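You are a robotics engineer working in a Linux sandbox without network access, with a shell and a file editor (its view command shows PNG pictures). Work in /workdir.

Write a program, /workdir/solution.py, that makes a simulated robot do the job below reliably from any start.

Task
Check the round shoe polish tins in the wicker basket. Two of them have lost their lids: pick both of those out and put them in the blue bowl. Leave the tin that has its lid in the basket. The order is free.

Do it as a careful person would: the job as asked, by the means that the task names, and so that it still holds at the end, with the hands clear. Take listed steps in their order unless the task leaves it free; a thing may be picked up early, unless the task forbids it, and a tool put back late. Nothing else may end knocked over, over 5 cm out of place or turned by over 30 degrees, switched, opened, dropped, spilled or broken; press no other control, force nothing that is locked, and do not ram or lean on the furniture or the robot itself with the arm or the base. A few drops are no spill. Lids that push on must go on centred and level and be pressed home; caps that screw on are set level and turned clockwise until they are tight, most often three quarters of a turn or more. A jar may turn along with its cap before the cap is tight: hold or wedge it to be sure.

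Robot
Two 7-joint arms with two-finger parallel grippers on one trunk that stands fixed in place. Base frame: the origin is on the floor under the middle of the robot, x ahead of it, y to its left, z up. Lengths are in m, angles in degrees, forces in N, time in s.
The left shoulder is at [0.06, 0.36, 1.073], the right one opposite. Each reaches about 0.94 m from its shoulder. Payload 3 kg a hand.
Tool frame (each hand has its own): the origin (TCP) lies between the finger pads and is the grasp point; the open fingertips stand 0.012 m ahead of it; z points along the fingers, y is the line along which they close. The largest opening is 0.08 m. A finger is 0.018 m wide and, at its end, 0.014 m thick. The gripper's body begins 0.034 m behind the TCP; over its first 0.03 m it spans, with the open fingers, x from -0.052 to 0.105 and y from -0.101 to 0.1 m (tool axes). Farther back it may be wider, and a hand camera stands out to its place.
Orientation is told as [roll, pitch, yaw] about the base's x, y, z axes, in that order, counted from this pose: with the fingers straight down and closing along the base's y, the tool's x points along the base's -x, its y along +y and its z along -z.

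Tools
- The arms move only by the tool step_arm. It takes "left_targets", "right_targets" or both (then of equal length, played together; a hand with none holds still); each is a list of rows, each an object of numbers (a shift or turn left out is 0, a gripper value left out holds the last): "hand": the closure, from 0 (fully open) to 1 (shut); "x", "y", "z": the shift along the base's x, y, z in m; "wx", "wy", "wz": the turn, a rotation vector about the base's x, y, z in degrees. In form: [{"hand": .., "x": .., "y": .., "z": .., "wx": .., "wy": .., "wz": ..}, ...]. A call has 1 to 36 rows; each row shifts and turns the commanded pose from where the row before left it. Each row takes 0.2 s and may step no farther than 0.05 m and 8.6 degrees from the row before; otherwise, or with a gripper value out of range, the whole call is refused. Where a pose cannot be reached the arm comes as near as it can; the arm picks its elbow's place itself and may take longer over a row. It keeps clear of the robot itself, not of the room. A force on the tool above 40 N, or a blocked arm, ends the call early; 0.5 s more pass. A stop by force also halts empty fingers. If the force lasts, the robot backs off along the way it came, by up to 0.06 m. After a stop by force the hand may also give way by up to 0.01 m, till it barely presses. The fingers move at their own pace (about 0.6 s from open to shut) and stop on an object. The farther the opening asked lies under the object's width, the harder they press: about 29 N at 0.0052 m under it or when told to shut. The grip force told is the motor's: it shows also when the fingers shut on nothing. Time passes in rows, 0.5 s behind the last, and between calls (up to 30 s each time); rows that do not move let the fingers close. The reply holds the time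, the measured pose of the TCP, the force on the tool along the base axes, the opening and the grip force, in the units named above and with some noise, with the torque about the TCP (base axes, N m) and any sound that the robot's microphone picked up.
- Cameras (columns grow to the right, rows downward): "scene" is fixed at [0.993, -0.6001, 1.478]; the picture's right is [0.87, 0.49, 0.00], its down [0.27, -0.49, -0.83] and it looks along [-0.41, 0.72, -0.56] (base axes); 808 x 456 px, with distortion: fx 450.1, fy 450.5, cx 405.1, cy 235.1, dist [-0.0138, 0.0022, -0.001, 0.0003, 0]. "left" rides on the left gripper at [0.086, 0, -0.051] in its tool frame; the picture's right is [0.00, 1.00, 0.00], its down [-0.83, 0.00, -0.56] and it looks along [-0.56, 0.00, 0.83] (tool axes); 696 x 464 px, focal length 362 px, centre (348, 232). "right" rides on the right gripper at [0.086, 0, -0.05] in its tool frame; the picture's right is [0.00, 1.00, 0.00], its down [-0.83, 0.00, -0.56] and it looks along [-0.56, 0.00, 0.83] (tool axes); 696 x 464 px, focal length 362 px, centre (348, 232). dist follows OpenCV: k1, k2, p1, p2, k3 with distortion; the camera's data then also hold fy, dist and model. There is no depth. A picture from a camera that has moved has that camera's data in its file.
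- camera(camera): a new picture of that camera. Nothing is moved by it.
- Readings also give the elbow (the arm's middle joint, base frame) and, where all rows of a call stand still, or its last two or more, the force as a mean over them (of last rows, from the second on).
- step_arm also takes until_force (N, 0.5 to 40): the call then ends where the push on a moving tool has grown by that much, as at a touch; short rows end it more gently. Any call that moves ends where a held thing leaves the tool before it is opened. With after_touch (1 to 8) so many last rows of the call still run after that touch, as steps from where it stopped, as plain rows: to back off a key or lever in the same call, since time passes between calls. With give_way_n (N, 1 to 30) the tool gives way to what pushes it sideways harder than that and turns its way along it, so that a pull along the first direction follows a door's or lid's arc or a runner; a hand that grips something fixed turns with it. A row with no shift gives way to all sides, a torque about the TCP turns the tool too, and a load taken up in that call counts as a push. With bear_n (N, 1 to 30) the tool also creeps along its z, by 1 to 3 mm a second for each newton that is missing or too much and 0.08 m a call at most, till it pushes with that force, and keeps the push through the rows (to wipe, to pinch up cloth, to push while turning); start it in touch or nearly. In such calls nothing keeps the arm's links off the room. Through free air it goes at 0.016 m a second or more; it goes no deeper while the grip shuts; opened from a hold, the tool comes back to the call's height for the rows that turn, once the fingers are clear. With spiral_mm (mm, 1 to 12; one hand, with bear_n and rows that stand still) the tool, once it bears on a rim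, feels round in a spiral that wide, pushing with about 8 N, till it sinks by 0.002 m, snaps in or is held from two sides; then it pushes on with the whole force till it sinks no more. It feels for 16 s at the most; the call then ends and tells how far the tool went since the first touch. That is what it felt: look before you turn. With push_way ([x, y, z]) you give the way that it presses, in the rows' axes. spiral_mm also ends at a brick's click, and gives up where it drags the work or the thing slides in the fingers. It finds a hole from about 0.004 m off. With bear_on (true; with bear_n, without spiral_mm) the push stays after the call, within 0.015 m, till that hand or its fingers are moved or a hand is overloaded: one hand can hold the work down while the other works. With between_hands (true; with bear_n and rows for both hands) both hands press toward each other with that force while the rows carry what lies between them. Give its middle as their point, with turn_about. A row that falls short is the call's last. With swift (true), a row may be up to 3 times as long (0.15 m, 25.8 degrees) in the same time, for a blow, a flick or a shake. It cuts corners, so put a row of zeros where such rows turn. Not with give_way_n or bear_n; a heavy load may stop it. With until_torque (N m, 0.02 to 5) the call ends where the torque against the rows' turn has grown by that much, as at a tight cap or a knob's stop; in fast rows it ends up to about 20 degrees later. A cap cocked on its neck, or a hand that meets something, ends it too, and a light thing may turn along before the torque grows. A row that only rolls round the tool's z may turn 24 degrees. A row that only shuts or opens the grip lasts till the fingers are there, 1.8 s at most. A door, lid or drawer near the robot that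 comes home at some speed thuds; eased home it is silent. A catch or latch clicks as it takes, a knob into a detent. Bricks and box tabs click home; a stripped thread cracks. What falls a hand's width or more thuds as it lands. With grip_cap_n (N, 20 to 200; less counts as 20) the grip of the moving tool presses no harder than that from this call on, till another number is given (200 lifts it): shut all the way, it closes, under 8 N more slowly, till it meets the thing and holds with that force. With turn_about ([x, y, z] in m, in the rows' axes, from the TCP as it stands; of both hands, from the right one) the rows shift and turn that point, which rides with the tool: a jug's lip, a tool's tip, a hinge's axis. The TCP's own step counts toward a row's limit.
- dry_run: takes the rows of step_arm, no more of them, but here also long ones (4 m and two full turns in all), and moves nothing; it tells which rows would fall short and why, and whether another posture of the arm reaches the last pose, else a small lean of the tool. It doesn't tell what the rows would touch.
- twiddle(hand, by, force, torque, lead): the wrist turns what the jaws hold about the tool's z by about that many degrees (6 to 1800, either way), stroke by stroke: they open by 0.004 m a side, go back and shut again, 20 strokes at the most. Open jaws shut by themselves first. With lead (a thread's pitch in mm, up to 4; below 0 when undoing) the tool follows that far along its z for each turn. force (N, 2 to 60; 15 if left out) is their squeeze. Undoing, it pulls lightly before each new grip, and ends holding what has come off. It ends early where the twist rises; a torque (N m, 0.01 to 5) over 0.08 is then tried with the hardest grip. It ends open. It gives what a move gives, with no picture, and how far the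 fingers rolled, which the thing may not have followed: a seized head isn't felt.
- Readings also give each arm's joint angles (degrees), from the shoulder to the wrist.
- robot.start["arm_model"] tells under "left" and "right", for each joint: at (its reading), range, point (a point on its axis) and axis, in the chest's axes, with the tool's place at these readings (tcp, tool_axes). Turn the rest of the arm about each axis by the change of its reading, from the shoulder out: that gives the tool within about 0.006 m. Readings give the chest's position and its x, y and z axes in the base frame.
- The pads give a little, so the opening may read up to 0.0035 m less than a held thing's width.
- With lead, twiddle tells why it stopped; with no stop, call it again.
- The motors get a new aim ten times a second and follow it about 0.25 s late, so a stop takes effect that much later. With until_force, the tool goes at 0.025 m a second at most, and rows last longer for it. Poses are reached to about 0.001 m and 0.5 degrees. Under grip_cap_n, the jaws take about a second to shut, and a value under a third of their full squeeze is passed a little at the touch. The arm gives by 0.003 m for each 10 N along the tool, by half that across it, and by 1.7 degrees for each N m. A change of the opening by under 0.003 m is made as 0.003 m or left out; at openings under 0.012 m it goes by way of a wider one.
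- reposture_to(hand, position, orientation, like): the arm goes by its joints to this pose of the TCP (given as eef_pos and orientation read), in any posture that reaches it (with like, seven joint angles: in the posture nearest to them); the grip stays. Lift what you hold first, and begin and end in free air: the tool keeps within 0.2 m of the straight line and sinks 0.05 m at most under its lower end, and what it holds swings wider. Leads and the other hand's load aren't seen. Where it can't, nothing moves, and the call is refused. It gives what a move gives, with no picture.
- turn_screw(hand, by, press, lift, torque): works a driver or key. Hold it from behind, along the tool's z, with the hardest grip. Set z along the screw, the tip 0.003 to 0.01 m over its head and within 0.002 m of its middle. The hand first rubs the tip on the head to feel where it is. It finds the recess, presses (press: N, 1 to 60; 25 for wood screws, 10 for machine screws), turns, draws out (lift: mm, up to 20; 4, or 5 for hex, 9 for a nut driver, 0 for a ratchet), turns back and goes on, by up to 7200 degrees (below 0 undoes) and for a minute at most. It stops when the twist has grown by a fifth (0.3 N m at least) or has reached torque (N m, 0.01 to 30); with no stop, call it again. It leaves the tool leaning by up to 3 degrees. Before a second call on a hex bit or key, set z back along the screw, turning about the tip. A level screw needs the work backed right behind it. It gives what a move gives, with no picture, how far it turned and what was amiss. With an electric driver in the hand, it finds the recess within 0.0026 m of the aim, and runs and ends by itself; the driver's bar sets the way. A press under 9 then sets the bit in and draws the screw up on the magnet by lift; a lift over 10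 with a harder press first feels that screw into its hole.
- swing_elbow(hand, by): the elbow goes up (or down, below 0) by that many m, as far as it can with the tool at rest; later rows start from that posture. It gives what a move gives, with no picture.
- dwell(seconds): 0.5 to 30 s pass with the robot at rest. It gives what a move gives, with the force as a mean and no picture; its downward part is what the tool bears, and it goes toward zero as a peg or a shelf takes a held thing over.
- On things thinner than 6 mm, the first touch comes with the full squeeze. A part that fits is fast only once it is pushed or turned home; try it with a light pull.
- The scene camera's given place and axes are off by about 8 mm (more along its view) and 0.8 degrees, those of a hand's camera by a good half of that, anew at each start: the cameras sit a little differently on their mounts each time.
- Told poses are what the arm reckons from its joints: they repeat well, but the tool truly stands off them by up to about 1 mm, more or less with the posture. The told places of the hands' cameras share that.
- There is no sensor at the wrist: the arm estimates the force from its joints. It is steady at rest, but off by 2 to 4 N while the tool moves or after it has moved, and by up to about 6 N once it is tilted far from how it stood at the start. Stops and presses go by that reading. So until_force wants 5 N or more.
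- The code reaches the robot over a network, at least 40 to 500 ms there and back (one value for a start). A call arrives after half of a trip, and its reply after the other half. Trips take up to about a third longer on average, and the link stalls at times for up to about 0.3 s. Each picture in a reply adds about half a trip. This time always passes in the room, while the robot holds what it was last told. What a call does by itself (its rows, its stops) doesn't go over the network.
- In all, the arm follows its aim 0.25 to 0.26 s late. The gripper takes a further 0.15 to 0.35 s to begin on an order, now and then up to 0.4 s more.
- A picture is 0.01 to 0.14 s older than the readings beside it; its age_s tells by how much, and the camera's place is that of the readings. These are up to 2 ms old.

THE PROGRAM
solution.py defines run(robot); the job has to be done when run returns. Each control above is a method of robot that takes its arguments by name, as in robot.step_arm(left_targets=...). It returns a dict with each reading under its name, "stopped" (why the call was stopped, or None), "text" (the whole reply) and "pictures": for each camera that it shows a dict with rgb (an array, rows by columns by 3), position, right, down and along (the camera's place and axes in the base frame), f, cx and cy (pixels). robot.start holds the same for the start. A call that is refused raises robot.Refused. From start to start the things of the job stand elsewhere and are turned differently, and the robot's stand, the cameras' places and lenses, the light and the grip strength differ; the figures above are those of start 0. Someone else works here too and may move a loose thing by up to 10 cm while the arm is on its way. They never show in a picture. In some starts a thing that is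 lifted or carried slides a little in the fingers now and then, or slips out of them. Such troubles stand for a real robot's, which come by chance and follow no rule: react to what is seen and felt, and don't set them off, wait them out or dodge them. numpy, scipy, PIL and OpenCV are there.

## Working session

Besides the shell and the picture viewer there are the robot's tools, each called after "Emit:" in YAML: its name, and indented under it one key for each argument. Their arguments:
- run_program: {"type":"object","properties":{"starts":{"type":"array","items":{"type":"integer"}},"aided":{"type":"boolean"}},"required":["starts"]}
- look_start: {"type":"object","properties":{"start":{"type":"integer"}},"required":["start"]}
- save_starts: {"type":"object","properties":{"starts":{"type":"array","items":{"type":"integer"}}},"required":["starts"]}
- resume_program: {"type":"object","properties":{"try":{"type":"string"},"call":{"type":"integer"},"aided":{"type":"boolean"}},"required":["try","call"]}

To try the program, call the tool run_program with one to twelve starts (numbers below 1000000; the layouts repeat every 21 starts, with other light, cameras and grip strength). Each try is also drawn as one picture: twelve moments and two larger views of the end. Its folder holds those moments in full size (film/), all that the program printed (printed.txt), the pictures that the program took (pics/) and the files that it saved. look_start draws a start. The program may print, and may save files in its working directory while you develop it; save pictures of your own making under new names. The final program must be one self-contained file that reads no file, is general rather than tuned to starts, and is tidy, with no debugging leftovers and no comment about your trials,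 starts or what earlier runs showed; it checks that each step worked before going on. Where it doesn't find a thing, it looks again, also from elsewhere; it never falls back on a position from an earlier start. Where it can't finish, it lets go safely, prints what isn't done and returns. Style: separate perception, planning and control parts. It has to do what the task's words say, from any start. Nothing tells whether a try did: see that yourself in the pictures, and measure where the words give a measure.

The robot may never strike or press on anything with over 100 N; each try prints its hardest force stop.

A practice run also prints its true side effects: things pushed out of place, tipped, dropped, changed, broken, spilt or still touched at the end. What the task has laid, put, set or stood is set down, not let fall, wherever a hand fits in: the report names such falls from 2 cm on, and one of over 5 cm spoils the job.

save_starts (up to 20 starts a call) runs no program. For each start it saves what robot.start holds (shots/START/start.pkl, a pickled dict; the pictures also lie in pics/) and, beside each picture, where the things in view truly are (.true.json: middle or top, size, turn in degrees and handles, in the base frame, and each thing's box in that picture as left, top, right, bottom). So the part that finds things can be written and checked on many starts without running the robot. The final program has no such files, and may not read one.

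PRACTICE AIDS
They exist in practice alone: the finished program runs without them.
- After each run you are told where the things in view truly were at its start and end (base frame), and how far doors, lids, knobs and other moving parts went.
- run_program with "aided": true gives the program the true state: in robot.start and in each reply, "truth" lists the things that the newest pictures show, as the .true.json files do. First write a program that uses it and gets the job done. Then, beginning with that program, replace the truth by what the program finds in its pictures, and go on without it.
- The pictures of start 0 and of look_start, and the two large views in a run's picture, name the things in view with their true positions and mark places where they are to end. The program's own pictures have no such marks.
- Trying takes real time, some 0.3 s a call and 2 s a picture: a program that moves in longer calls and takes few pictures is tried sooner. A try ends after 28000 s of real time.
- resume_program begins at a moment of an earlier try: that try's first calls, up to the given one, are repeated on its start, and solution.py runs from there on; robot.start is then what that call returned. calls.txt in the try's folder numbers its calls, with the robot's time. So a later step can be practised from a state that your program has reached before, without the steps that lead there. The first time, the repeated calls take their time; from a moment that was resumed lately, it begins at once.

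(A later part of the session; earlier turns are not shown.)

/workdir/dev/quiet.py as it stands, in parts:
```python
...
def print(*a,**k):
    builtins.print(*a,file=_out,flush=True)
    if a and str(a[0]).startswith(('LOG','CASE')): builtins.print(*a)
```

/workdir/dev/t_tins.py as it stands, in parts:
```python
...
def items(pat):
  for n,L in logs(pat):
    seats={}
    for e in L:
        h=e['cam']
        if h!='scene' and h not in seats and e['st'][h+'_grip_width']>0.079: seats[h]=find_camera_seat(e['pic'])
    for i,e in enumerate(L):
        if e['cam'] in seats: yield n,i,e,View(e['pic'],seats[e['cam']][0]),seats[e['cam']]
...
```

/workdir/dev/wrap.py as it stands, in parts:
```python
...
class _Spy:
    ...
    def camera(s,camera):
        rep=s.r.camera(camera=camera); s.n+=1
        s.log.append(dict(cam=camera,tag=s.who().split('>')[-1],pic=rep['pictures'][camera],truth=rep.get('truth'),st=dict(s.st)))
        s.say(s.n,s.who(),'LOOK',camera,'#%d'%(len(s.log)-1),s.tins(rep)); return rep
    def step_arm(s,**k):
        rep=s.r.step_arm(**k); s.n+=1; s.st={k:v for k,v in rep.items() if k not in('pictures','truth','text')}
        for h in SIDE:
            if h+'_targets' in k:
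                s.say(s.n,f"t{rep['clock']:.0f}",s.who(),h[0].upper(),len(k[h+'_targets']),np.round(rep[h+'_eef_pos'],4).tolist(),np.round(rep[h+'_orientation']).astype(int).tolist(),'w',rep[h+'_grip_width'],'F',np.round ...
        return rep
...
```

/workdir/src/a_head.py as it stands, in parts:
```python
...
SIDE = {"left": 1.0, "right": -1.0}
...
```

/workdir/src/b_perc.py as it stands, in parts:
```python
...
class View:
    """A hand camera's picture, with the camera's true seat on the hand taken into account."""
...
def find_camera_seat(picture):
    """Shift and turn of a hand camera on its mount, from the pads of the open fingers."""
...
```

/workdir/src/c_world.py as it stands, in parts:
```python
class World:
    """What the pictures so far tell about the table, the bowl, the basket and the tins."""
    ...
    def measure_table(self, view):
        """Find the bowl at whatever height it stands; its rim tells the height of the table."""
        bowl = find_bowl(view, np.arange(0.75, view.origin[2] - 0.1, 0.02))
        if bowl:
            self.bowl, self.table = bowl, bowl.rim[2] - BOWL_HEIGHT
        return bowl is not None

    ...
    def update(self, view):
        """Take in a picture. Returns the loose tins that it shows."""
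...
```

Emit:
run_program:
  starts: [0,9,13,14,15,18]
  aided: true

```text
start 0: the program ran to its end; ended at 145 s after 67 calls; force stops 0; side effects: none; picture: runs/012_start0/film.png
truly, at the start (base frame, m): brown shoe polish tin middle [0.806, -0.095, 0.875], turned -90.0 degrees; drip bowl middle [0.777, 0.233, 0.915], turned 155.0 degrees; brown shoe polish tin middle [0.839, -0.17, 0.875], turned -90.0 degrees; black shoe polish tin lid middle [0.783, -0.228, 0.883], turned -90.0 degrees; black shoe polish tin middle [0.783, -0.228, 0.875], turned -90.0 degrees
truly, at the end (base frame, m): brown shoe polish tin middle [0.775, 0.259, 0.894], turned -55.0 degrees; drip bowl middle [0.777, 0.233, 0.915], turned 155.0 degrees; brown shoe polish tin middle [0.76, 0.228, 0.874], turned -6.0 degrees
truly, parts that move: ultrasonic cleaner start button slides from 0 (shut) to 2 (open) mm: -0 at the start, -0 to -0 on the way, -0 at the end; ultrasonic cleaner timer turns from 0 (shut) to 120 (open) degrees: 0 at the start, 0 to 0 on the way, 0 at the end; battery tester spring contact slides from 0 (shut) to 2 (open) mm: -0 at the start, -0 to -0 on the way, -0 at the end; UV steriliser start button slides from 0 (shut) to 2 (open) mm: -0 at the start, -0 to -0 on the way, -0 at the end; battery charger switch turns from -7 (shut) to 7 (open) degrees: -7 at the start, -7 to -7 on the way, -7 at the end; battery charger spring contact slides from 0 (shut) to 2 (open) mm: -0 at the start, -0 to -0 on the way, -0 at the end
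Trying again: the tin is not where it was.
Done: both lidless tins are in the bowl.

start 9: the program ran to its end; ended at 130 s after 66 calls; force stops 0; side effects: none; picture: runs/012_start9/film.png
truly, at the start (base frame, m): brown shoe polish tin middle [0.715, -0.105, 0.875], turned -90.0 degrees; drip bowl middle [0.685, 0.358, 0.915], turned -53.0 degrees; brown shoe polish tin middle [0.748, -0.18, 0.875], turned -90.0 degrees; black shoe polish tin lid middle [0.692, -0.238, 0.883], turned -90.0 degrees; black shoe polish tin middle [0.692, -0.238, 0.875], turned -90.0 degrees; welcome basket middle [0.73, -0.16, 0.882], turned -90.0 degrees; tap aerator middle [0.905, 0.29, 0.872], turned -90.0 degrees; gold ring middle [0.905, 0.34, 0.868], turned -90.0 degrees
truly, at the end (base frame, m): brown shoe polish tin middle [0.679, 0.376, 0.874], turned 45.0 degrees; drip bowl middle [0.685, 0.36, 0.915], turned -54.0 degrees; brown shoe polish tin middle [0.652, 0.353, 0.919], turned 62.0 degrees; medicine cabinet left code dial middle [0.475, -0.791, 1.24], turned to 0.0 degrees (shut 0.0, open 120.0); black shoe polish tin lid middle [0.692, -0.238, 0.883], turned -90.0 degrees; black shoe polish tin middle [0.692, -0.238, 0.875], turned -90.0 degrees; medicine cabinet door middle [0.401, -0.803, 1.385], turned to 0.0 degrees (shut 0.0, open 95.0)
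truly, parts that move: medicine cabinet left code dial turns from 0 (shut) to 120 (open) degrees: 0 at the start, 0 to 0 on the way, 0 at the end; medicine cabinet door turns from 0 (shut) to 95 (open) degrees: 0 at the start, 0 to 0 on the way, 0 at the end; UV steriliser start button slides from 0 (shut) to 2 (open) mm: -0 at the start, -0 to -0 on the way, -0 at the end; ultrasonic cleaner timer turns from 0 (shut) to 120 (open) degrees: 0 at the start, 0 to 0 on the way, 0 at the end; battery charger switch turns from -7 (shut) to 7 (open) degrees: -7 at the start, -7 to -7 on the way, -7 at the end
Done: both lidless tins are in the bowl.

start 13: the program ran to its end; ended at 137 s after 68 calls; force stops 0; side effects: none; picture: runs/012_start13/film.png
truly, at the start (base frame, m): brown shoe polish tin middle [0.765, -0.039, 0.875], turned -90.0 degrees; drip bowl middle [0.75, 0.218, 0.915], turned -122.0 degrees; brown shoe polish tin middle [0.798, -0.114, 0.875], turned -90.0 degrees
truly, at the end (base frame, m): brown shoe polish tin middle [0.759, 0.239, 0.894], turned -54.0 degrees; drip bowl middle [0.75, 0.22, 0.915], turned -122.0 degrees; brown shoe polish tin middle [0.759, 0.235, 0.874], turned -45.0 degrees
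truly, parts that move: ultrasonic cleaner start button slides from 0 (shut) to 2 (open) mm: -0 at the start, -0 to -0 on the way, -0 at the end; UV steriliser start button slides from 0 (shut) to 2 (open) mm: -0 at the start, -0 to -0 on the way, -0 at the end; battery charger switch turns from -7 (shut) to 7 (open) degrees: -7 at the start, -7 to -7 on the way, -7 at the end; ultrasonic cleaner timer turns from 0 (shut) to 120 (open) degrees: 0 at the start, 0 to 0 on the way, 0 at the end
Trying again: the tin is not where it was.
Done: both lidless tins are in the bowl.

start 14: the program ran to its end; ended at 120 s after 67 calls; force stops 0; side effects: none; picture: runs/012_start14/film.png
truly, at the start (base frame, m): brown shoe polish tin middle [0.719, -0.095, 0.875], turned -90.0 degrees; drip bowl middle [0.723, 0.238, 0.915], turned 9.0 degrees; brown shoe polish tin middle [0.752, -0.17, 0.875], turned -90.0 degrees; black shoe polish tin lid middle [0.696, -0.228, 0.883], turned -90.0 degrees; black shoe polish tin middle [0.696, -0.228, 0.875], turned -90.0 degrees
truly, at the end (base frame, m): brown shoe polish tin middle [0.7, 0.243, 0.894], turned -34.0 degrees; drip bowl middle [0.723, 0.238, 0.915], turned 9.0 degrees; brown shoe polish tin middle [0.716, 0.23, 0.874], turned -12.0 degrees; medicine cabinet door middle [0.451, -0.753, 1.385], turned to 0.0 degrees (shut 0.0, open 95.0); black shoe polish tin lid middle [0.696, -0.228, 0.883], turned -90.0 degrees; black shoe polish tin middle [0.696, -0.228, 0.875], turned -90.0 degrees
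truly, parts that move: medicine cabinet door turns from 0 (shut) to 95 (open) degrees: 0 at the start, 0 to 0 on the way, 0 at the end; battery charger switch turns from -7 (shut) to 7 (open) degrees: -7 at the start, -7 to -7 on the way, -7 at the end
Trying again: the tin is not where it was.
Done: both lidless tins are in the bowl.

start 15: the program ran to its end; ended at 151 s after 76 calls; force stops 0; side effects: none; picture: runs/012_start15/film.png
truly, at the start (base frame, m): brown shoe polish tin middle [0.715, -0.045, 0.875], turned -90.0 degrees; drip bowl middle [0.723, 0.263, 0.915], turned 70.0 degrees; brown shoe polish tin middle [0.748, -0.12, 0.875], turned -90.0 degrees
truly, at the end (base frame, m): brown shoe polish tin middle [0.709, 0.268, 0.894], turned -57.0 degrees; drip bowl middle [0.721, 0.264, 0.915], turned 70.0 degrees; brown shoe polish tin middle [0.704, 0.264, 0.874], turned -1.0 degrees; medicine cabinet door middle [0.451, -0.703, 1.385], turned to 0.0 degrees (shut 0.0, open 95.0); black shoe polish tin lid middle [0.693, -0.177, 0.883], turned -90.0 degrees
truly, parts that move: medicine cabinet door turns from 0 (shut) to 95 (open) degrees: 0 at the start, 0 to 0 on the way, 0 at the end; battery charger switch turns from -7 (shut) to 7 (open) degrees: -7 at the start, -7 to -7 on the way, -7 at the end; ultrasonic cleaner start button slides from 0 (shut) to 2 (open) mm: -0 at the start, -0 to -0 on the way, -0 at the end
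Trying again: the tin is not where it was.
Trying again: the hand did not get near the tin.
Done: both lidless tins are in the bowl.

start 18: the program ran to its end; ended at 122 s after 61 calls; force stops 0; side effects: none; picture: runs/012_start18/film.png
truly, at the start (base frame, m): brown shoe polish tin middle [0.815, -0.173, 0.875], turned -90.0 degrees; drip bowl middle [0.799, 0.132, 0.915], turned -52.0 degrees; brown shoe polish tin middle [0.848, -0.248, 0.875], turned -90.0 degrees
truly, at the end (base frame, m): brown shoe polish tin middle [0.81, 0.146, 0.874], turned 6.0 degrees; drip bowl middle [0.8, 0.133, 0.915], turned -52.0 degrees; brown shoe polish tin middle [0.812, 0.144, 0.894], turned -11.0 degrees; medicine cabinet middle code dial middle [0.497, -0.791, 1.24], turned to 0.0 degrees (shut 0.0, open 240.0); medicine cabinet right code dial middle [0.419, -0.791, 1.24], turned to 0.0 degrees (shut 0.0, open 60.0); medicine cabinet left code dial middle [0.575, -0.791, 1.24], turned to 0.0 degrees (shut 0.0, open 120.0); medicine cabinet door middle [0.501, -0.803, 1.385], turned to 0.0 degrees (shut 0.0, open 95.0)
truly, parts that move: medicine cabinet middle code dial turns from 0 (shut) to 240 (open) degrees: 0 at the start, 0 to 0 on the way, 0 at the end; medicine cabinet right code dial turns from 0 (shut) to 60 (open) degrees: 0 at the start, 0 to 0 on the way, 0 at the end; medicine cabinet left code dial turns from 0 (shut) to 120 (open) degrees: 0 at the start, 0 to 0 on the way, 0 at the end; medicine cabinet door turns from 0 (shut) to 95 (open) degrees: 0 at the start, 0 to 0 on the way, 0 at the end; battery tester spring contact slides from 0 (shut) to 2 (open) mm: -0 at the start, -0 to -0 on the way, -0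 at the end; UV steriliser start button slides from 0 (shut) to 2 (open) mm: -0 at the start, -0 to -0 on the way, -0 at the end; ultrasonic cleaner start button slides from 0 (shut) to 2 (open) mm: -0 at the start, -0 to -0 on the way, -0 at the end; battery charger switch turns from -7 (shut) to 7 (open) degrees: -7 at the start, -7 to -7 on the way, -7 at the end
Done: both lidless tins are in the bowl.
```

```bash
cd /workdir && cut -c1-210 runs/012_start9/dev_out.txt | tail -32; echo; cut -c1-250 runs/012_start15/dev_out.txt | head -40; ls runs/012_start9 runs/012_start9/pics
```

```text
38 t75 take R 7 [0.7484, -0.1796, 0.8798] [0, 0, 15] w 0.0801 F [0, 0, 2] 
39 t77 take R 1 [0.7484, -0.1796, 0.8799] [0, 0, 15] w 0.0703 F [0, 0, 2] 
40 t81 offer R 17 [0.6497, 0.3181, 1.0306] [0, -45, 70] w 0.0703 F [1, 1, 0] 
41 hand_over LOOK right #11 [0.679, 0.377, 0.874]/0 [0.685, 0.36, 0.915]/0 [0.651, 0.321, 1.026]/45
42 t83 hand_over L 1 [0.481, 0.3997, 1.203] [0, 0, 0] w 0.0378 F [2, 0, 0] 
43 t86 hand_over L 10 [0.6665, 0.3621, 1.0713] [-44, 0, -20] w 0.0378 F [1, -2, -3] 
44 t88 hand_over L 6 [0.6588, 0.3422, 1.053] [-44, 0, -20] w 0.0378 F [1, -2, -3] 
45 t89 hand_over L 1 [0.659, 0.3427, 1.0531] [-44, 0, -20] w 0.0192 F [0, -1, -3] 
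46 t90 hand_over>release R 1 [0.6499, 0.3178, 1.0307] [0, -45, 70] w 0.0801 F [0, 0, 1] 
47 t91 hand_over R 2 [0.6348, 0.2786, 1.0724] [0, -45, 70] w 0.0801 F [1, 2, 1] 
48 t96 lay_in_bowl>hover_over_bowl L 18 [0.679, 0.3487, 1.0554] [0, 0, 0] w 0.0192 F [0, 0, -2] 
48 t96 lay_in_bowl>hover_over_bowl R 18 [0.4799, -0.3995, 1.2043] [0, 0, 0] w 0.0801 F [0, 0, 1] 
49 lay_in_bowl>hover_over_bowl LOOK left #12 [0.679, 0.377, 0.874]/0 [0.685, 0.36, 0.915]/0 [0.679, 0.35, 1.02]/93
50 t102 lay_in_bowl L 24 [0.6797, 0.3494, 0.9547] [0, 0, 0] w 0.0192 F [0, 0, 2] stopped in row 23 (left hand): the force on the tool changed by as muc
51 t104 lay_in_bowl L 6 [0.6789, 0.3938, 0.957] [0, 0, 0] w 0.0311 F [0, -1, 0] 
52 t105 lay_in_bowl L 2 [0.6797, 0.3934, 1.0054] [0, 0, 0] w 0.0311 F [1, 0, 0] 
53 t107 lay_in_bowl L 1 [0.6797, 0.3934, 1.0064] [0, 0, 0] w 0.0794 F [1, 0, -2] 
54 t108 lay_in_bowl>inspect_bowl>look_at>travel L 3 [0.712, 0.3585, 1.1103] [0, 0, 0] w 0.0794 F [1, 1, -1] 
55 lay_in_bowl>inspect_bowl>look_at LOOK left #13 [0.679, 0.376, 0.874]/0 [0.685, 0.36, 0.915]/0 [0.652, 0.353, 0.919]/84
56 t111 lay_in_bowl>inspect_bowl>look_at>travel L 7 [0.7028, 0.3355, 1.1121] [0, 0, -52] w 0.0794 F [1, -1, -1] 
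57 lay_in_bowl>inspect_bowl>look_at LOOK left #14 [0.679, 0.376, 0.874]/0 [0.685, 0.36, 0.915]/0 [0.652, 0.353, 0.919]/84
58 t115 lay_in_bowl>inspect_bowl>look_at>travel L 12 [0.7068, 0.3788, 1.1117] [0, 0, 40] w 0.0794 F [1, 0, 0] 
59 lay_in_bowl>inspect_bowl>look_at LOOK left #15 [0.679, 0.376, 0.874]/0 [0.685, 0.36, 0.915]/0 [0.652, 0.353, 0.919]/84
60 t118 find_next_grip>look_at>travel>park L 7 [0.4803, 0.4005, 1.2031] [0, 0, 0] w 0.0794 F [1, 0, -1] 
61 t120 find_next_grip>look_at>travel R 9 [0.7037, -0.1605, 1.059] [0, 0, 0] w 0.0801 F [1, -1, 0] 
62 find_next_grip>look_at LOOK right #16 [0.679, 0.376, 0.874]/0 [0.685, 0.36, 0.915]/0 [0.652, 0.353, 0.919]/84
   PLAN [] bowl [0.6841 0.358  0.9715] [] -> None
63 t124 find_next_grip>look_at>travel>park R 9 [0.4795, -0.3998, 1.2022] [0, 0, 0] w 0.0801 F [1, 0, 0] 
64 t127 find_next_grip>look_at>travel L 10 [0.6805, 0.0983, 1.0585] [0, 0, 0] w 0.0794 F [0, 0, -1] 
65 find_next_grip>look_at LOOK left #17 [0.679, 0.376, 0.874]/0 [0.685, 0.36, 0.915]/0 [0.652, 0.353, 0.919]/84
   PLAN [] bowl [0.6841 0.358  0.9715] [] -> None
66 t130 finish>park L 10 [0.481, 0.3999, 1.2025] [0, 0, 0] w 0.0794 F [2, 0, -2] 

1 t4 survey>look_at>travel>park R 8 [0.4796, -0.4001, 1.2029] [0, 0, 0] w 0.08 F [0, 1, -1] 
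2 t6 survey>look_at>travel L 7 [0.7356, 0.262, 1.1075] [0, 0, 0] w 0.08 F [0, 1, 2] 
3 survey>look_at LOOK left #0 [0.715, -0.045, 0.875]/0 [0.723, 0.263, 0.915]/0 [0.748, -0.12, 0.875]/0
4 t10 survey>look_at>travel>park L 8 [0.4782, 0.3997, 1.2044] [0, 0, 0] w 0.08 F [1, -2, -1] 
5 t12 survey>look_at>travel R 10 [0.6895, -0.1184, 1.0881] [0, 0, 0] w 0.08 F [0, -1, 2] 
6 survey>look_at LOOK right #1 [0.715, -0.045, 0.875]/0 [0.723, 0.263, 0.915]/0 [0.748, -0.12, 0.875]/0
7 t15 find_next_grip>look_at>travel R 1 [0.7055, -0.1014, 1.0583] [0, 0, 0] w 0.08 F [0, 0, 1] 
8 find_next_grip>look_at LOOK right #2 [0.715, -0.045, 0.875]/0 [0.723, 0.263, 0.915]/0 [0.748, -0.12, 0.875]/0
   PLAN [('polish', [0.716, -0.044, 0.874], 0, False), ('polish', [0.749, -0.121, 0.875], 0, False)] bowl [0.7239 0.2619 0.97  ] [] -> ('right', 'offer', -45, 0, 0, np.float64(1.5), None)
9 t21 take>travel R 6 [0.7166, -0.0442, 1.0053] [0, 0, -45] w 0.08 F [1, 0, 1] 
10 take>confirm LOOK right #3 [0.715, -0.045, 0.875]/0 [0.723, 0.263, 0.915]/0 [0.748, -0.12, 0.875]/0
11 t23 take R 4 [0.7159, -0.0461, 0.9078] [0, 0, -45] w 0.08 F [-1, -2, 0] 
12 take>confirm LOOK right #4 [0.743, -0.033, 0.875]/0 [0.723, 0.263, 0.915]/0 [0.748, -0.12, 0.875]/0
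13 t27 find_next_grip>look_at>travel R 9 [0.7047, -0.1002, 1.0568] [0, 0, 0] w 0.08 F [0, 0, 0] 
14 find_next_grip>look_at LOOK right #5 [0.743, -0.033, 0.875]/0 [0.723, 0.263, 0.915]/0 [0.748, -0.12, 0.875]/0
   PLAN [('polish', [0.75, -0.121, 0.875], 0, False), ('polish', [0.745, -0.033, 0.874], 0, False)] bowl [0.7239 0.2619 0.97  ] [] -> ('right', 'offer', 40, 0, 0, np.float64(1.0), None)
15 t32 take>travel R 5 [0.7499, -0.1204, 1.0049] [0, 0, 40] w 0.08 F [-1, 1, -1] 
16 take>confirm LOOK right #6 [0.743, -0.033, 0.875]/0 [0.723, 0.263, 0.915]/0 [0.748, -0.12, 0.875]/0
17 t34 take R 4 [0.7495, -0.1194, 0.9077] [0, 0, 40] w 0.08 F [0, -1, 1] 
18 take>confirm LOOK right #7 [0.743, -0.033, 0.875]/0 [0.723, 0.263, 0.915]/0 [0.748, -0.12, 0.875]/0
19 t36 take R 7 [0.7482, -0.1196, 0.8802] [0, 0, 40] w 0.08 F [-1, 1, 2] 
20 t38 take R 1 [0.7482, -0.1197, 0.8804] [0, 0, 40] w 0.0705 F [-1, 1, 2] 
21 t42 offer R 14 [0.7079, 0.2445, 1.0291] [0, -45, 70] w 0.0705 F [3, 0, -1] 
22 hand_over LOOK right #8 [0.743, -0.033, 0.875]/0 [0.723, 0.263, 0.915]/0 [0.709, 0.248, 1.025]/45
23 t44 hand_over L 1 [0.4789, 0.3997, 1.2049] [0, 0, 0] w 0.0382 F [-1, -1, 1] 
24 t47 hand_over L 10 [0.7243, 0.2888, 1.0709] [-44, 0, -20] w 0.0382 F [1, -2, 2] 
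25 t49 hand_over L 6 [0.7174, 0.2706, 1.0518] [-44, 0, -20] w 0.0382 F [2, 0, 4] 
26 t50 hand_over L 1 [0.7176, 0.271, 1.0516] [-44, 0, -20] w 0.0191 F [1, 0, 3] 
27 t52 hand_over>release R 1 [0.7081, 0.2445, 1.0296] [0, -45, 70] w 0.08 F [2, 1, -1] 
28 t53 hand_over R 2 [0.6937, 0.2051, 1.0719] [0, -45, 70] w 0.08 F [4, 1, -1] 
29 t57 lay_in_bowl>hover_over_bowl L 17 [0.724, 0.2286, 1.0544] [0, 0, 0] w 0.0191 F [-1, -1, 1] 
29 t57 lay_in_bowl>hover_over_bowl R 17 [0.4792, -0.4005, 1.203] [0, 0, 0] w 0.08 F [1, 1, 0] 
30 lay_in_bowl>hover_over_bowl LOOK left #9 [0.743, -0.033, 0.875]/0 [0.723, 0.263, 0.915]/0 [0.724, 0.229, 1.018]/91
31 t63 lay_in_bowl L 24 [0.7232, 0.2283, 0.9372] [0, 0, 0] w 0.0191 F [2, 1, 0] 
32 t65 lay_in_bowl L 6 [0.723, 0.2719, 0.9398] [0, 0, 0] w 0.0311 F [3, -1, 0] 
33 t66 lay_in_bowl L 2 [0.7232, 0.2728, 1.0049] [0, 0, 0] w 0.0311 F [0, 1, 0] 
34 t68 lay_in_bowl L 1 [0.7229, 0.2728, 1.0054] [0, 0, 0] w 0.0798 F [1, 0, 0] 
35 t69 lay_in_bowl>inspect_bowl>look_at>travel L 3 [0.7537, 0.2623, 1.109] [0, 0, 0] w 0.0798 F [1, -2, 1] 
36 lay_in_bowl>inspect_bowl>look_at LOOK left #10 [0.743, -0.033, 0.875]/0 [0.721, 0.264, 0.915]/0 [0.704, 0.264, 0.874]/0
37 t72 find_next_grip>look_at>travel>park L 9 [0.479, 0.3994, 1.2038] [0, 0, 0] w 0.0798 F [-1, -1, 0] 
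runs/012_start9:
calls.txt
dev_out.txt
film
film.png
log.pkl
pics
printed.txt
solution.py

runs/012_start9/pics:
000_left.json
000_left.png
000_right.json
000_right.png
000_scene.json
000_scene.png
003_left.json
003_left.png
007_right.json
007_right.png
010_right.json
010_right.png
013_right.json
013_right.png
015_right.json
015_right.png
021_right.json
021_right.png
031_left.json
031_left.png
039_left.json
039_left.png
043_right.json
043_right.png
045_right.json
045_right.png
048_right.json
048_right.png
053_right.json
053_right.png
063_left.json
063_left.png
071_left.json
071_left.png
073_left.json
073_left.png
076_left.json
076_left.png
079_right.json
079_right.png
083_left.json
083_left.png
```

View /workdir/runs/012_start9/film.png

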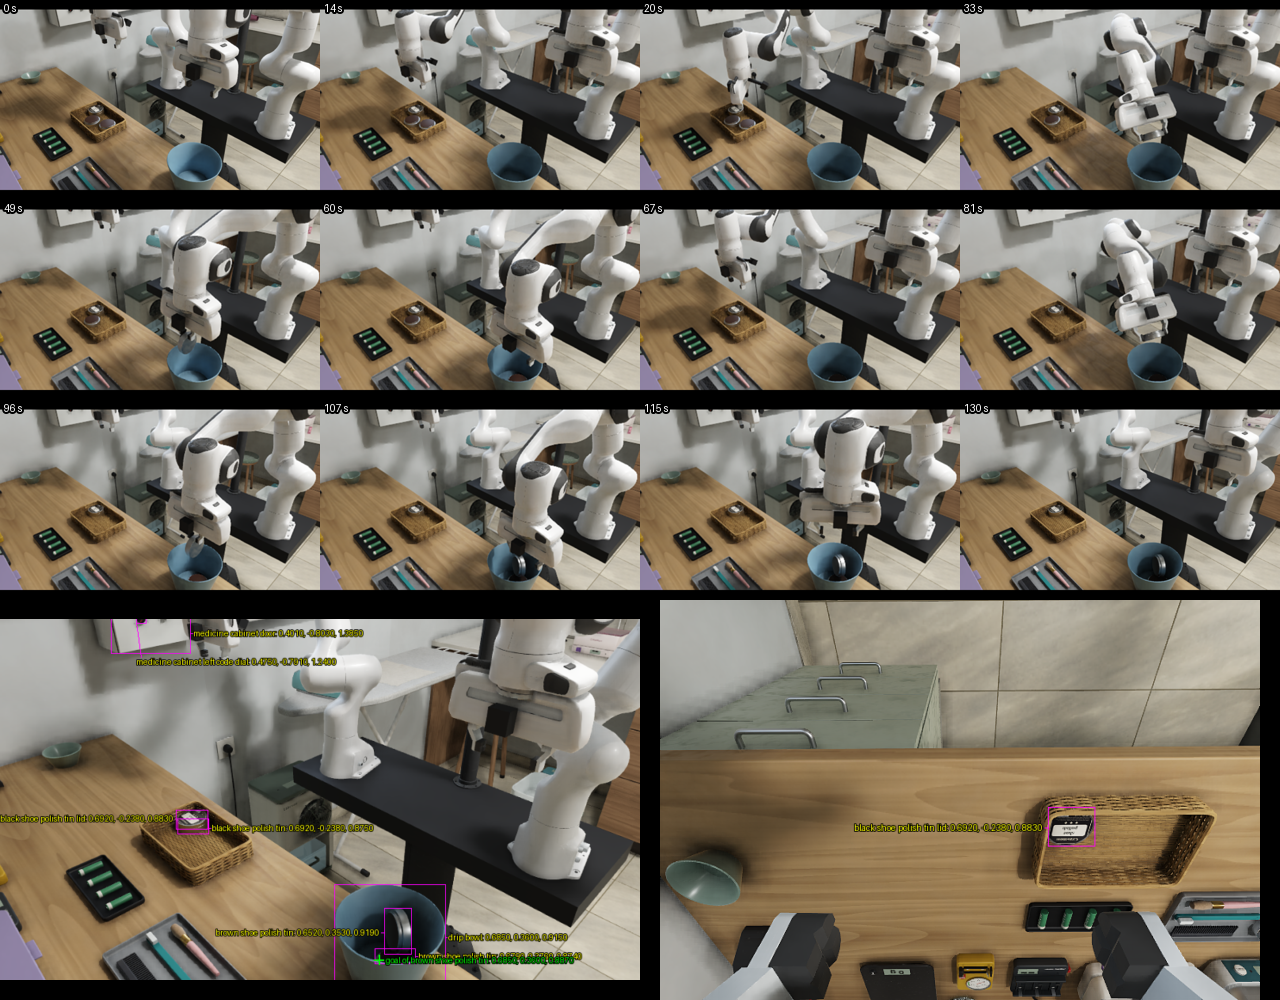

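```bash
cd /workdir && sed -n 46,54p runs/012_start9/calls.txt; cut -c1-250 runs/012_start15/dev_out.txt | sed -n 41,62p
cat > solution.py <<'EOF'
import numpy as np
def show(tag,robot):
    rep=robot.camera(camera='left')
    print(tag,[(t['centre'],t['tilt'],t['yaw']) for t in rep['truth'] if t['name'].startswith('brown')])
def run(robot):
    show('before',robot)
    r=robot.step_arm(left_targets=[{'hand':1-0.031/0.08}]); print(r['clock'],r['left_eef_pos'],r['left_wrist_force'])
    for i in range(4): show('open',robot)
    r=robot.step_arm(left_targets=[{'x':0}]); print(r['clock'])
    show('open',robot)
EOF
```

```text
46 90.1 s step_arm
47 91.4 s step_arm
48 95.8 s step_arm
49 96.0 s camera
50 101.5 s step_arm
51 103.9 s step_arm
52 105.1 s step_arm
53 106.9 s step_arm
54 108.2 s step_arm
38 t75 find_next_grip>look_at>travel R 11 [0.7045, -0.0999, 1.0583] [0, 0, 0] w 0.08 F [0, 0, 1] 
39 find_next_grip>look_at LOOK right #11 [0.743, -0.033, 0.875]/0 [0.721, 0.264, 0.915]/0 [0.704, 0.264, 0.874]/0
   PLAN [('polish', [0.745, -0.033, 0.874], 0, False)] bowl [0.7223 0.263  0.97  ] [([-0.017, -0.0, -0.098], 0)] -> ('right', 'offer', 0, 0, 0, np.float64(2.1), None)
40 t78 take>travel R 3 [0.7451, -0.0326, 1.0042] [0, 0, 0] w 0.08 F [0, 0, -1] 
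41 take>confirm LOOK right #12 [0.743, -0.033, 0.875]/0 [0.721, 0.264, 0.915]/0 [0.704, 0.264, 0.874]/0
42 t81 take R 4 [0.7448, -0.0332, 0.9166] [1, 0, 0] w 0.0798 F [-4, -2, 12] 
43 t82 find_next_grip>look_at>travel R 6 [0.7046, -0.1019, 1.0507] [-1, 0, 0] w 0.08 F [-1, 1, 1] 
44 t86 find_next_grip>look_at>travel>park R 11 [0.4806, -0.4001, 1.2023] [0, 0, 0] w 0.08 F [0, 0, 0] 
45 t89 find_next_grip>look_at>travel L 14 [0.6541, -0.1011, 1.0738] [0, -10, 0] w 0.0798 F [-1, 1, 2] 
46 find_next_grip>look_at LOOK left #13 [0.743, -0.033, 0.875]/0 [0.721, 0.264, 0.915]/0 [0.704, 0.264, 0.874]/0
   PLAN [('polish', [0.744, -0.034, 0.874], 0, False)] bowl [0.7223 0.263  0.97  ] [([-0.017, -0.0, -0.098], 0)] -> ('right', 'offer', 55, 0, 0, np.float64(1.7), None)
47 t94 take>travel>park L 14 [0.4783, 0.3995, 1.2052] [0, 0, 0] w 0.0798 F [2, -1, 1] 
48 t98 take>travel R 13 [0.7449, -0.0341, 1.0051] [0, 0, 55] w 0.08 F [-2, -1, 0] 
49 take>confirm LOOK right #14 [0.743, -0.033, 0.875]/0 [0.721, 0.264, 0.915]/0 [0.704, 0.264, 0.874]/0
50 t100 take R 4 [0.7442, -0.0329, 0.9096] [0, 0, 55] w 0.08 F [-1, -1, -2] 
51 take>confirm LOOK right #15 [0.743, -0.033, 0.875]/0 [0.721, 0.264, 0.915]/0 [0.704, 0.264, 0.874]/0
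52 t103 take R 7 [0.7441, -0.0319, 0.879] [0, 0, 55] w 0.08 F [-1, 0, 0] 
53 t104 take R 1 [0.7441, -0.0319, 0.8788] [0, 0, 55] w 0.0699 F [-1, 0, 0] 
54 t107 offer R 12 [0.7069, 0.246, 1.0304] [0, -45, 70] w 0.0699 F [3, 0, 0] 
55 hand_over LOOK right #16 [0.707, 0.248, 1.026]/46 [0.721, 0.264, 0.915]/0 [0.704, 0.264, 0.874]/0
56 t110 hand_over L 1 [0.4788, 0.3993, 1.205] [0, 0, 0] w 0.0381 F [3, 0, 0] 
57 t112 hand_over L 9 [0.7223, 0.2879, 1.073] [-44, 0, -20] w 0.0381 F [0, 0, 2] 
```

Emit:
resume_program:
  try: "runs/012_start9"
  call: 50
  aided: true

```text
start 9: the program ran to its end; ended at 106 s after 8 calls; force stops 0; side effects: none; picture: runs/013_start9/film.png
truly, at the start (base frame, m): brown shoe polish tin middle [0.715, -0.105, 0.875], turned -90.0 degrees; drip bowl middle [0.685, 0.358, 0.915], turned -53.0 degrees; brown shoe polish tin middle [0.748, -0.18, 0.875], turned -90.0 degrees; black shoe polish tin lid middle [0.692, -0.238, 0.883], turned -90.0 degrees; black shoe polish tin middle [0.692, -0.238, 0.875], turned -90.0 degrees; welcome basket middle [0.73, -0.16, 0.882], turned -90.0 degrees; tap aerator middle [0.905, 0.29, 0.872], turned -90.0 degrees; gold ring middle [0.905, 0.34, 0.868], turned -90.0 degrees
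truly, at the end (base frame, m): brown shoe polish tin middle [0.679, 0.376, 0.874], turned 45.0 degrees; drip bowl middle [0.685, 0.36, 0.915], turned -54.0 degrees; brown shoe polish tin middle [0.657, 0.344, 0.918], turned 19.0 degrees; cleaning tray middle [0.945, 0.19, 0.867], turned -90.0 degrees; shower rose middle [0.97, 0.235, 0.872], turned -90.0 degrees; make-up brush middle [0.897, 0.11, 0.872], turned -2.0 degrees; toothbrush middle [0.94, 0.11, 0.873], turned -90.0 degrees; medicine cabinet left code dial middle [0.475, -0.791, 1.24], turned to 0.0 degrees (shut 0.0, open 120.0); comb middle [0.99, 0.105, 0.867], turned -90.0 degrees; black shoe polish tin lid middle [0.692, -0.238, 0.883], turned -90.0 degrees; black shoe polish tin middle [0.692, -0.238, 0.875], turned -90.0 degrees; ultrasonic cleaner start button middle [1.097, 0.214, 0.894], slid to -0.0 (shut 0.0, open 0.002); medicine cabinet door middle [0.401, -0.803, 1.385], turned to 0.0 degrees (shut 0.0, open 95.0)
truly, parts that move: medicine cabinet left code dial turns from 0 (shut) to 120 (open) degrees: 0 at the start, 0 to 0 on the way, 0 at the end; medicine cabinet door turns from 0 (shut) to 95 (open) degrees: 0 at the start, 0 to 0 on the way, 0 at the end; UV steriliser start button slides from 0 (shut) to 2 (open) mm: -0 at the start, -0 to -0 on the way, -0 at the end; ultrasonic cleaner timer turns from 0 (shut) to 120 (open) degrees: 0 at the start, 0 to 0 on the way, 0 at the end; battery charger switch turns from -7 (shut) to 7 (open) degrees: -7 at the start, -7 to -7 on the way, -7 at the end; ultrasonic cleaner start button slides from 0 (shut) to 2 (open) mm: -0 at the start, -0 to -0 on the way, -0 at the end
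before [([0.679, 0.376, 0.874], 0, 45.0), ([0.68, 0.35, 0.92], 93, 1.0)]
103.0 [0.6797, 0.3491, 0.9548] [0.3, -0.5, 1.0]
open [([0.679, 0.376, 0.874], 0, 45.0), ([0.657, 0.344, 0.918], 99, 19.0)]
open [([0.679, 0.376, 0.874], 0, 45.0), ([0.657, 0.344, 0.918], 99, 19.0)]
open [([0.679, 0.376, 0.874], 0, 45.0), ([0.657, 0.344, 0.918], 99, 19.0)]
open [([0.679, 0.376, 0.874], 0, 45.0), ([0.657, 0.344, 0.918], 99, 19.0)]
105.5
open [([0.679, 0.376, 0.874], 0, 45.0), ([0.657, 0.344, 0.918], 99, 19.0)]
```

```bash
cd /workdir && cat dev/data.py && cat > dev/replay.py <<'EOF'
import sys,time,pickle; sys.path.insert(0,'dev')
from data import *
exec(''.join(open(f).read() for f in sorted(glob.glob('src/*.py'))))
def views(run):
    log=pickle.load(open(run+'/log.pkl','rb')); seats={}
    for h in SIDE:
        j=json.load(open(f'{run}/pics/000_{h}.json')); p={k:np.array(v) if isinstance(v,list) else v for k,v in j.items()}
        p['rgb']=cv2.imread(f'{run}/pics/000_{h}.png')[...,::-1].copy(); seats[h]=find_camera_seat(p)[0]
    return [(View(e['pic'],seats[e['cam']]),e) for e in log]
if __name__=='__main__':
  for run in sys.argv[1:]:
    w=World(); print(run)
    for i,(v,e) in enumerate(views(run)):
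        if i==0: w.measure_table(v); continue
        if e['tag'] not in('look_at','confirm'): continue
        b=w.basket; w.update(v)
        if w.basket is not b: print(' ',i,e['cam'],e['tag'],round(v.tcp[2],2),np.round(w.basket.rim[:2],3),round(np.degrees(w.basket.yaw),1),end=';')
    print()
EOF
cat runs/012_start15/pics/000_left.json; python3 dev/replay.py runs/012_start*
```

```text
import pickle,glob,numpy as np,cv2
def logs(pat='runs/*/log.pkl'):
    for f in sorted(glob.glob(pat)):
        yield f.split('/')[1],pickle.load(open(f,'rb'))
def mont(ims,out,cols=3,w=464):
    ims=[cv2.resize(i,(w,int(w*i.shape[0]/i.shape[1])),interpolation=cv2.INTER_AREA) for i in ims]
    h=max(i.shape[0] for i in ims); ims=[np.pad(i,((0,h-i.shape[0]),(0,0),(0,0))) for i in ims]
    while len(ims)%cols: ims.append(ims[0]*0)
    cv2.imwrite(out,np.vstack([np.hstack(ims[i:i+cols]) for i in range(0,len(ims),cols)])[...,::-1])
import json,os
def starts():
    for s in sorted(int(x.split('/')[-1]) for x in glob.glob('shots/*')):
        d=pickle.load(open(f'shots/{s}/start.pkl','rb'))
        yield f's{s}',[dict(cam=h,tag='start',pic=d['pictures'][h],st=d,truth=json.load(open(f'shots/{s}/pics/000_{h}.true.json'))['things']) for h in('left','right')]
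_logs=logs
def logs(pat='runs/*/log.pkl'):
    if pat=='all':
        yield from _logs(); yield from starts()
    elif pat=='starts': yield from starts()
    else: yield from _logs(pat)
{"position": [0.4092, 0.2032, 1.2401], "right": [0.002, 1.0, 0.0001], "down": [0.8269, -0.0017, 0.5623], "along": [0.5623, -0.001, -0.8269], "f": 361.6, "cx": 348.0, "cy": 232.0, "age_s": 0.042}runs/012_start0
  1 right look_at 1.11 [ 0.821 -0.15 ] -0.2;  2 right look_at 1.06 [ 0.821 -0.15 ] -0.2;  3 right confirm 1.01 [ 0.822 -0.151] -0.4;  5 right look_at 1.06 [ 0.822 -0.15 ] -0.1;  6 right confirm 1.01 [ 0.823 -0.149] -0.2;  11 right look_at 1.06 [ 0.822 -0.15 ] 0.0;  17 right look_at 1.06 [ 0.823 -0.15 ] 0.0;  18 right look_at 1.08 [ 0.822 -0.15 ] -0.0;
runs/012_start13
  1 right look_at 1.09 [ 0.78  -0.095] 0.3;  2 right look_at 1.06 [ 0.78  -0.094] 0.4;  3 right confirm 1.01 [ 0.781 -0.096] -0.1;  5 right look_at 1.06 [ 0.78  -0.094] 0.4;  11 right look_at 1.06 [ 0.78  -0.095] 0.4;  17 right look_at 1.06 [ 0.78  -0.093] 0.4;  18 left look_at 1.06 [ 0.781 -0.095] -0.1;
runs/012_start14
  1 right look_at 1.09 [ 0.735 -0.151] 0.2;  2 right look_at 1.06 [ 0.736 -0.151] 0.0;  3 right confirm 1.01 [ 0.736 -0.151] 0.1;  5 right look_at 1.06 [ 0.735 -0.151] 0.0;  6 right confirm 1.01 [ 0.736 -0.151] 0.3;  11 right look_at 1.06 [ 0.736 -0.151] -0.1;  17 right look_at 1.06 [ 0.735 -0.151] 0.0;
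runs/012_start15
  1 right look_at 1.09 [ 0.731 -0.101] -0.3;  2 right look_at 1.06 [ 0.731 -0.101] -0.4;  3 right confirm 1.01 [ 0.731 -0.101] -0.1;  5 right look_at 1.06 [ 0.731 -0.101] -0.1;  6 right confirm 1.01 [ 0.732 -0.1  ] -0.0;  11 right look_at 1.06 [ 0.731 -0.101] -0.3;  13 left look_at 1.07 [ 0.731 -0.1  ] 0.3;  19 right look_at 1.06 [ 0.732 -0.101] -0.3;
runs/012_start18
  1 right look_at 1.09 [ 0.829 -0.229] 0.0;  2 right look_at 1.06 [ 0.829 -0.227] -0.3;  3 right confirm 1.01 [ 0.83 -0.23] -0.1;  8 right look_at 1.06 [ 0.829 -0.228] -0.2;  9 right confirm 1.01 [ 0.829 -0.229] 0.0;  14 right look_at 1.06 [ 0.831 -0.228] 0.2;  15 right look_at 1.07 [ 0.831 -0.23 ] 0.1;
runs/012_start9
  1 right look_at 1.09 [ 0.731 -0.16 ] -0.1;  2 right look_at 1.06 [ 0.731 -0.16 ] -0.0;  3 right confirm 1.01 [ 0.732 -0.161] -0.0;  8 right look_at 1.06 [ 0.731 -0.161] 0.0;  9 right confirm 1.01 [ 0.73 -0.16] 0.5;  16 right look_at 1.06 [ 0.731 -0.16 ] -0.0;
```

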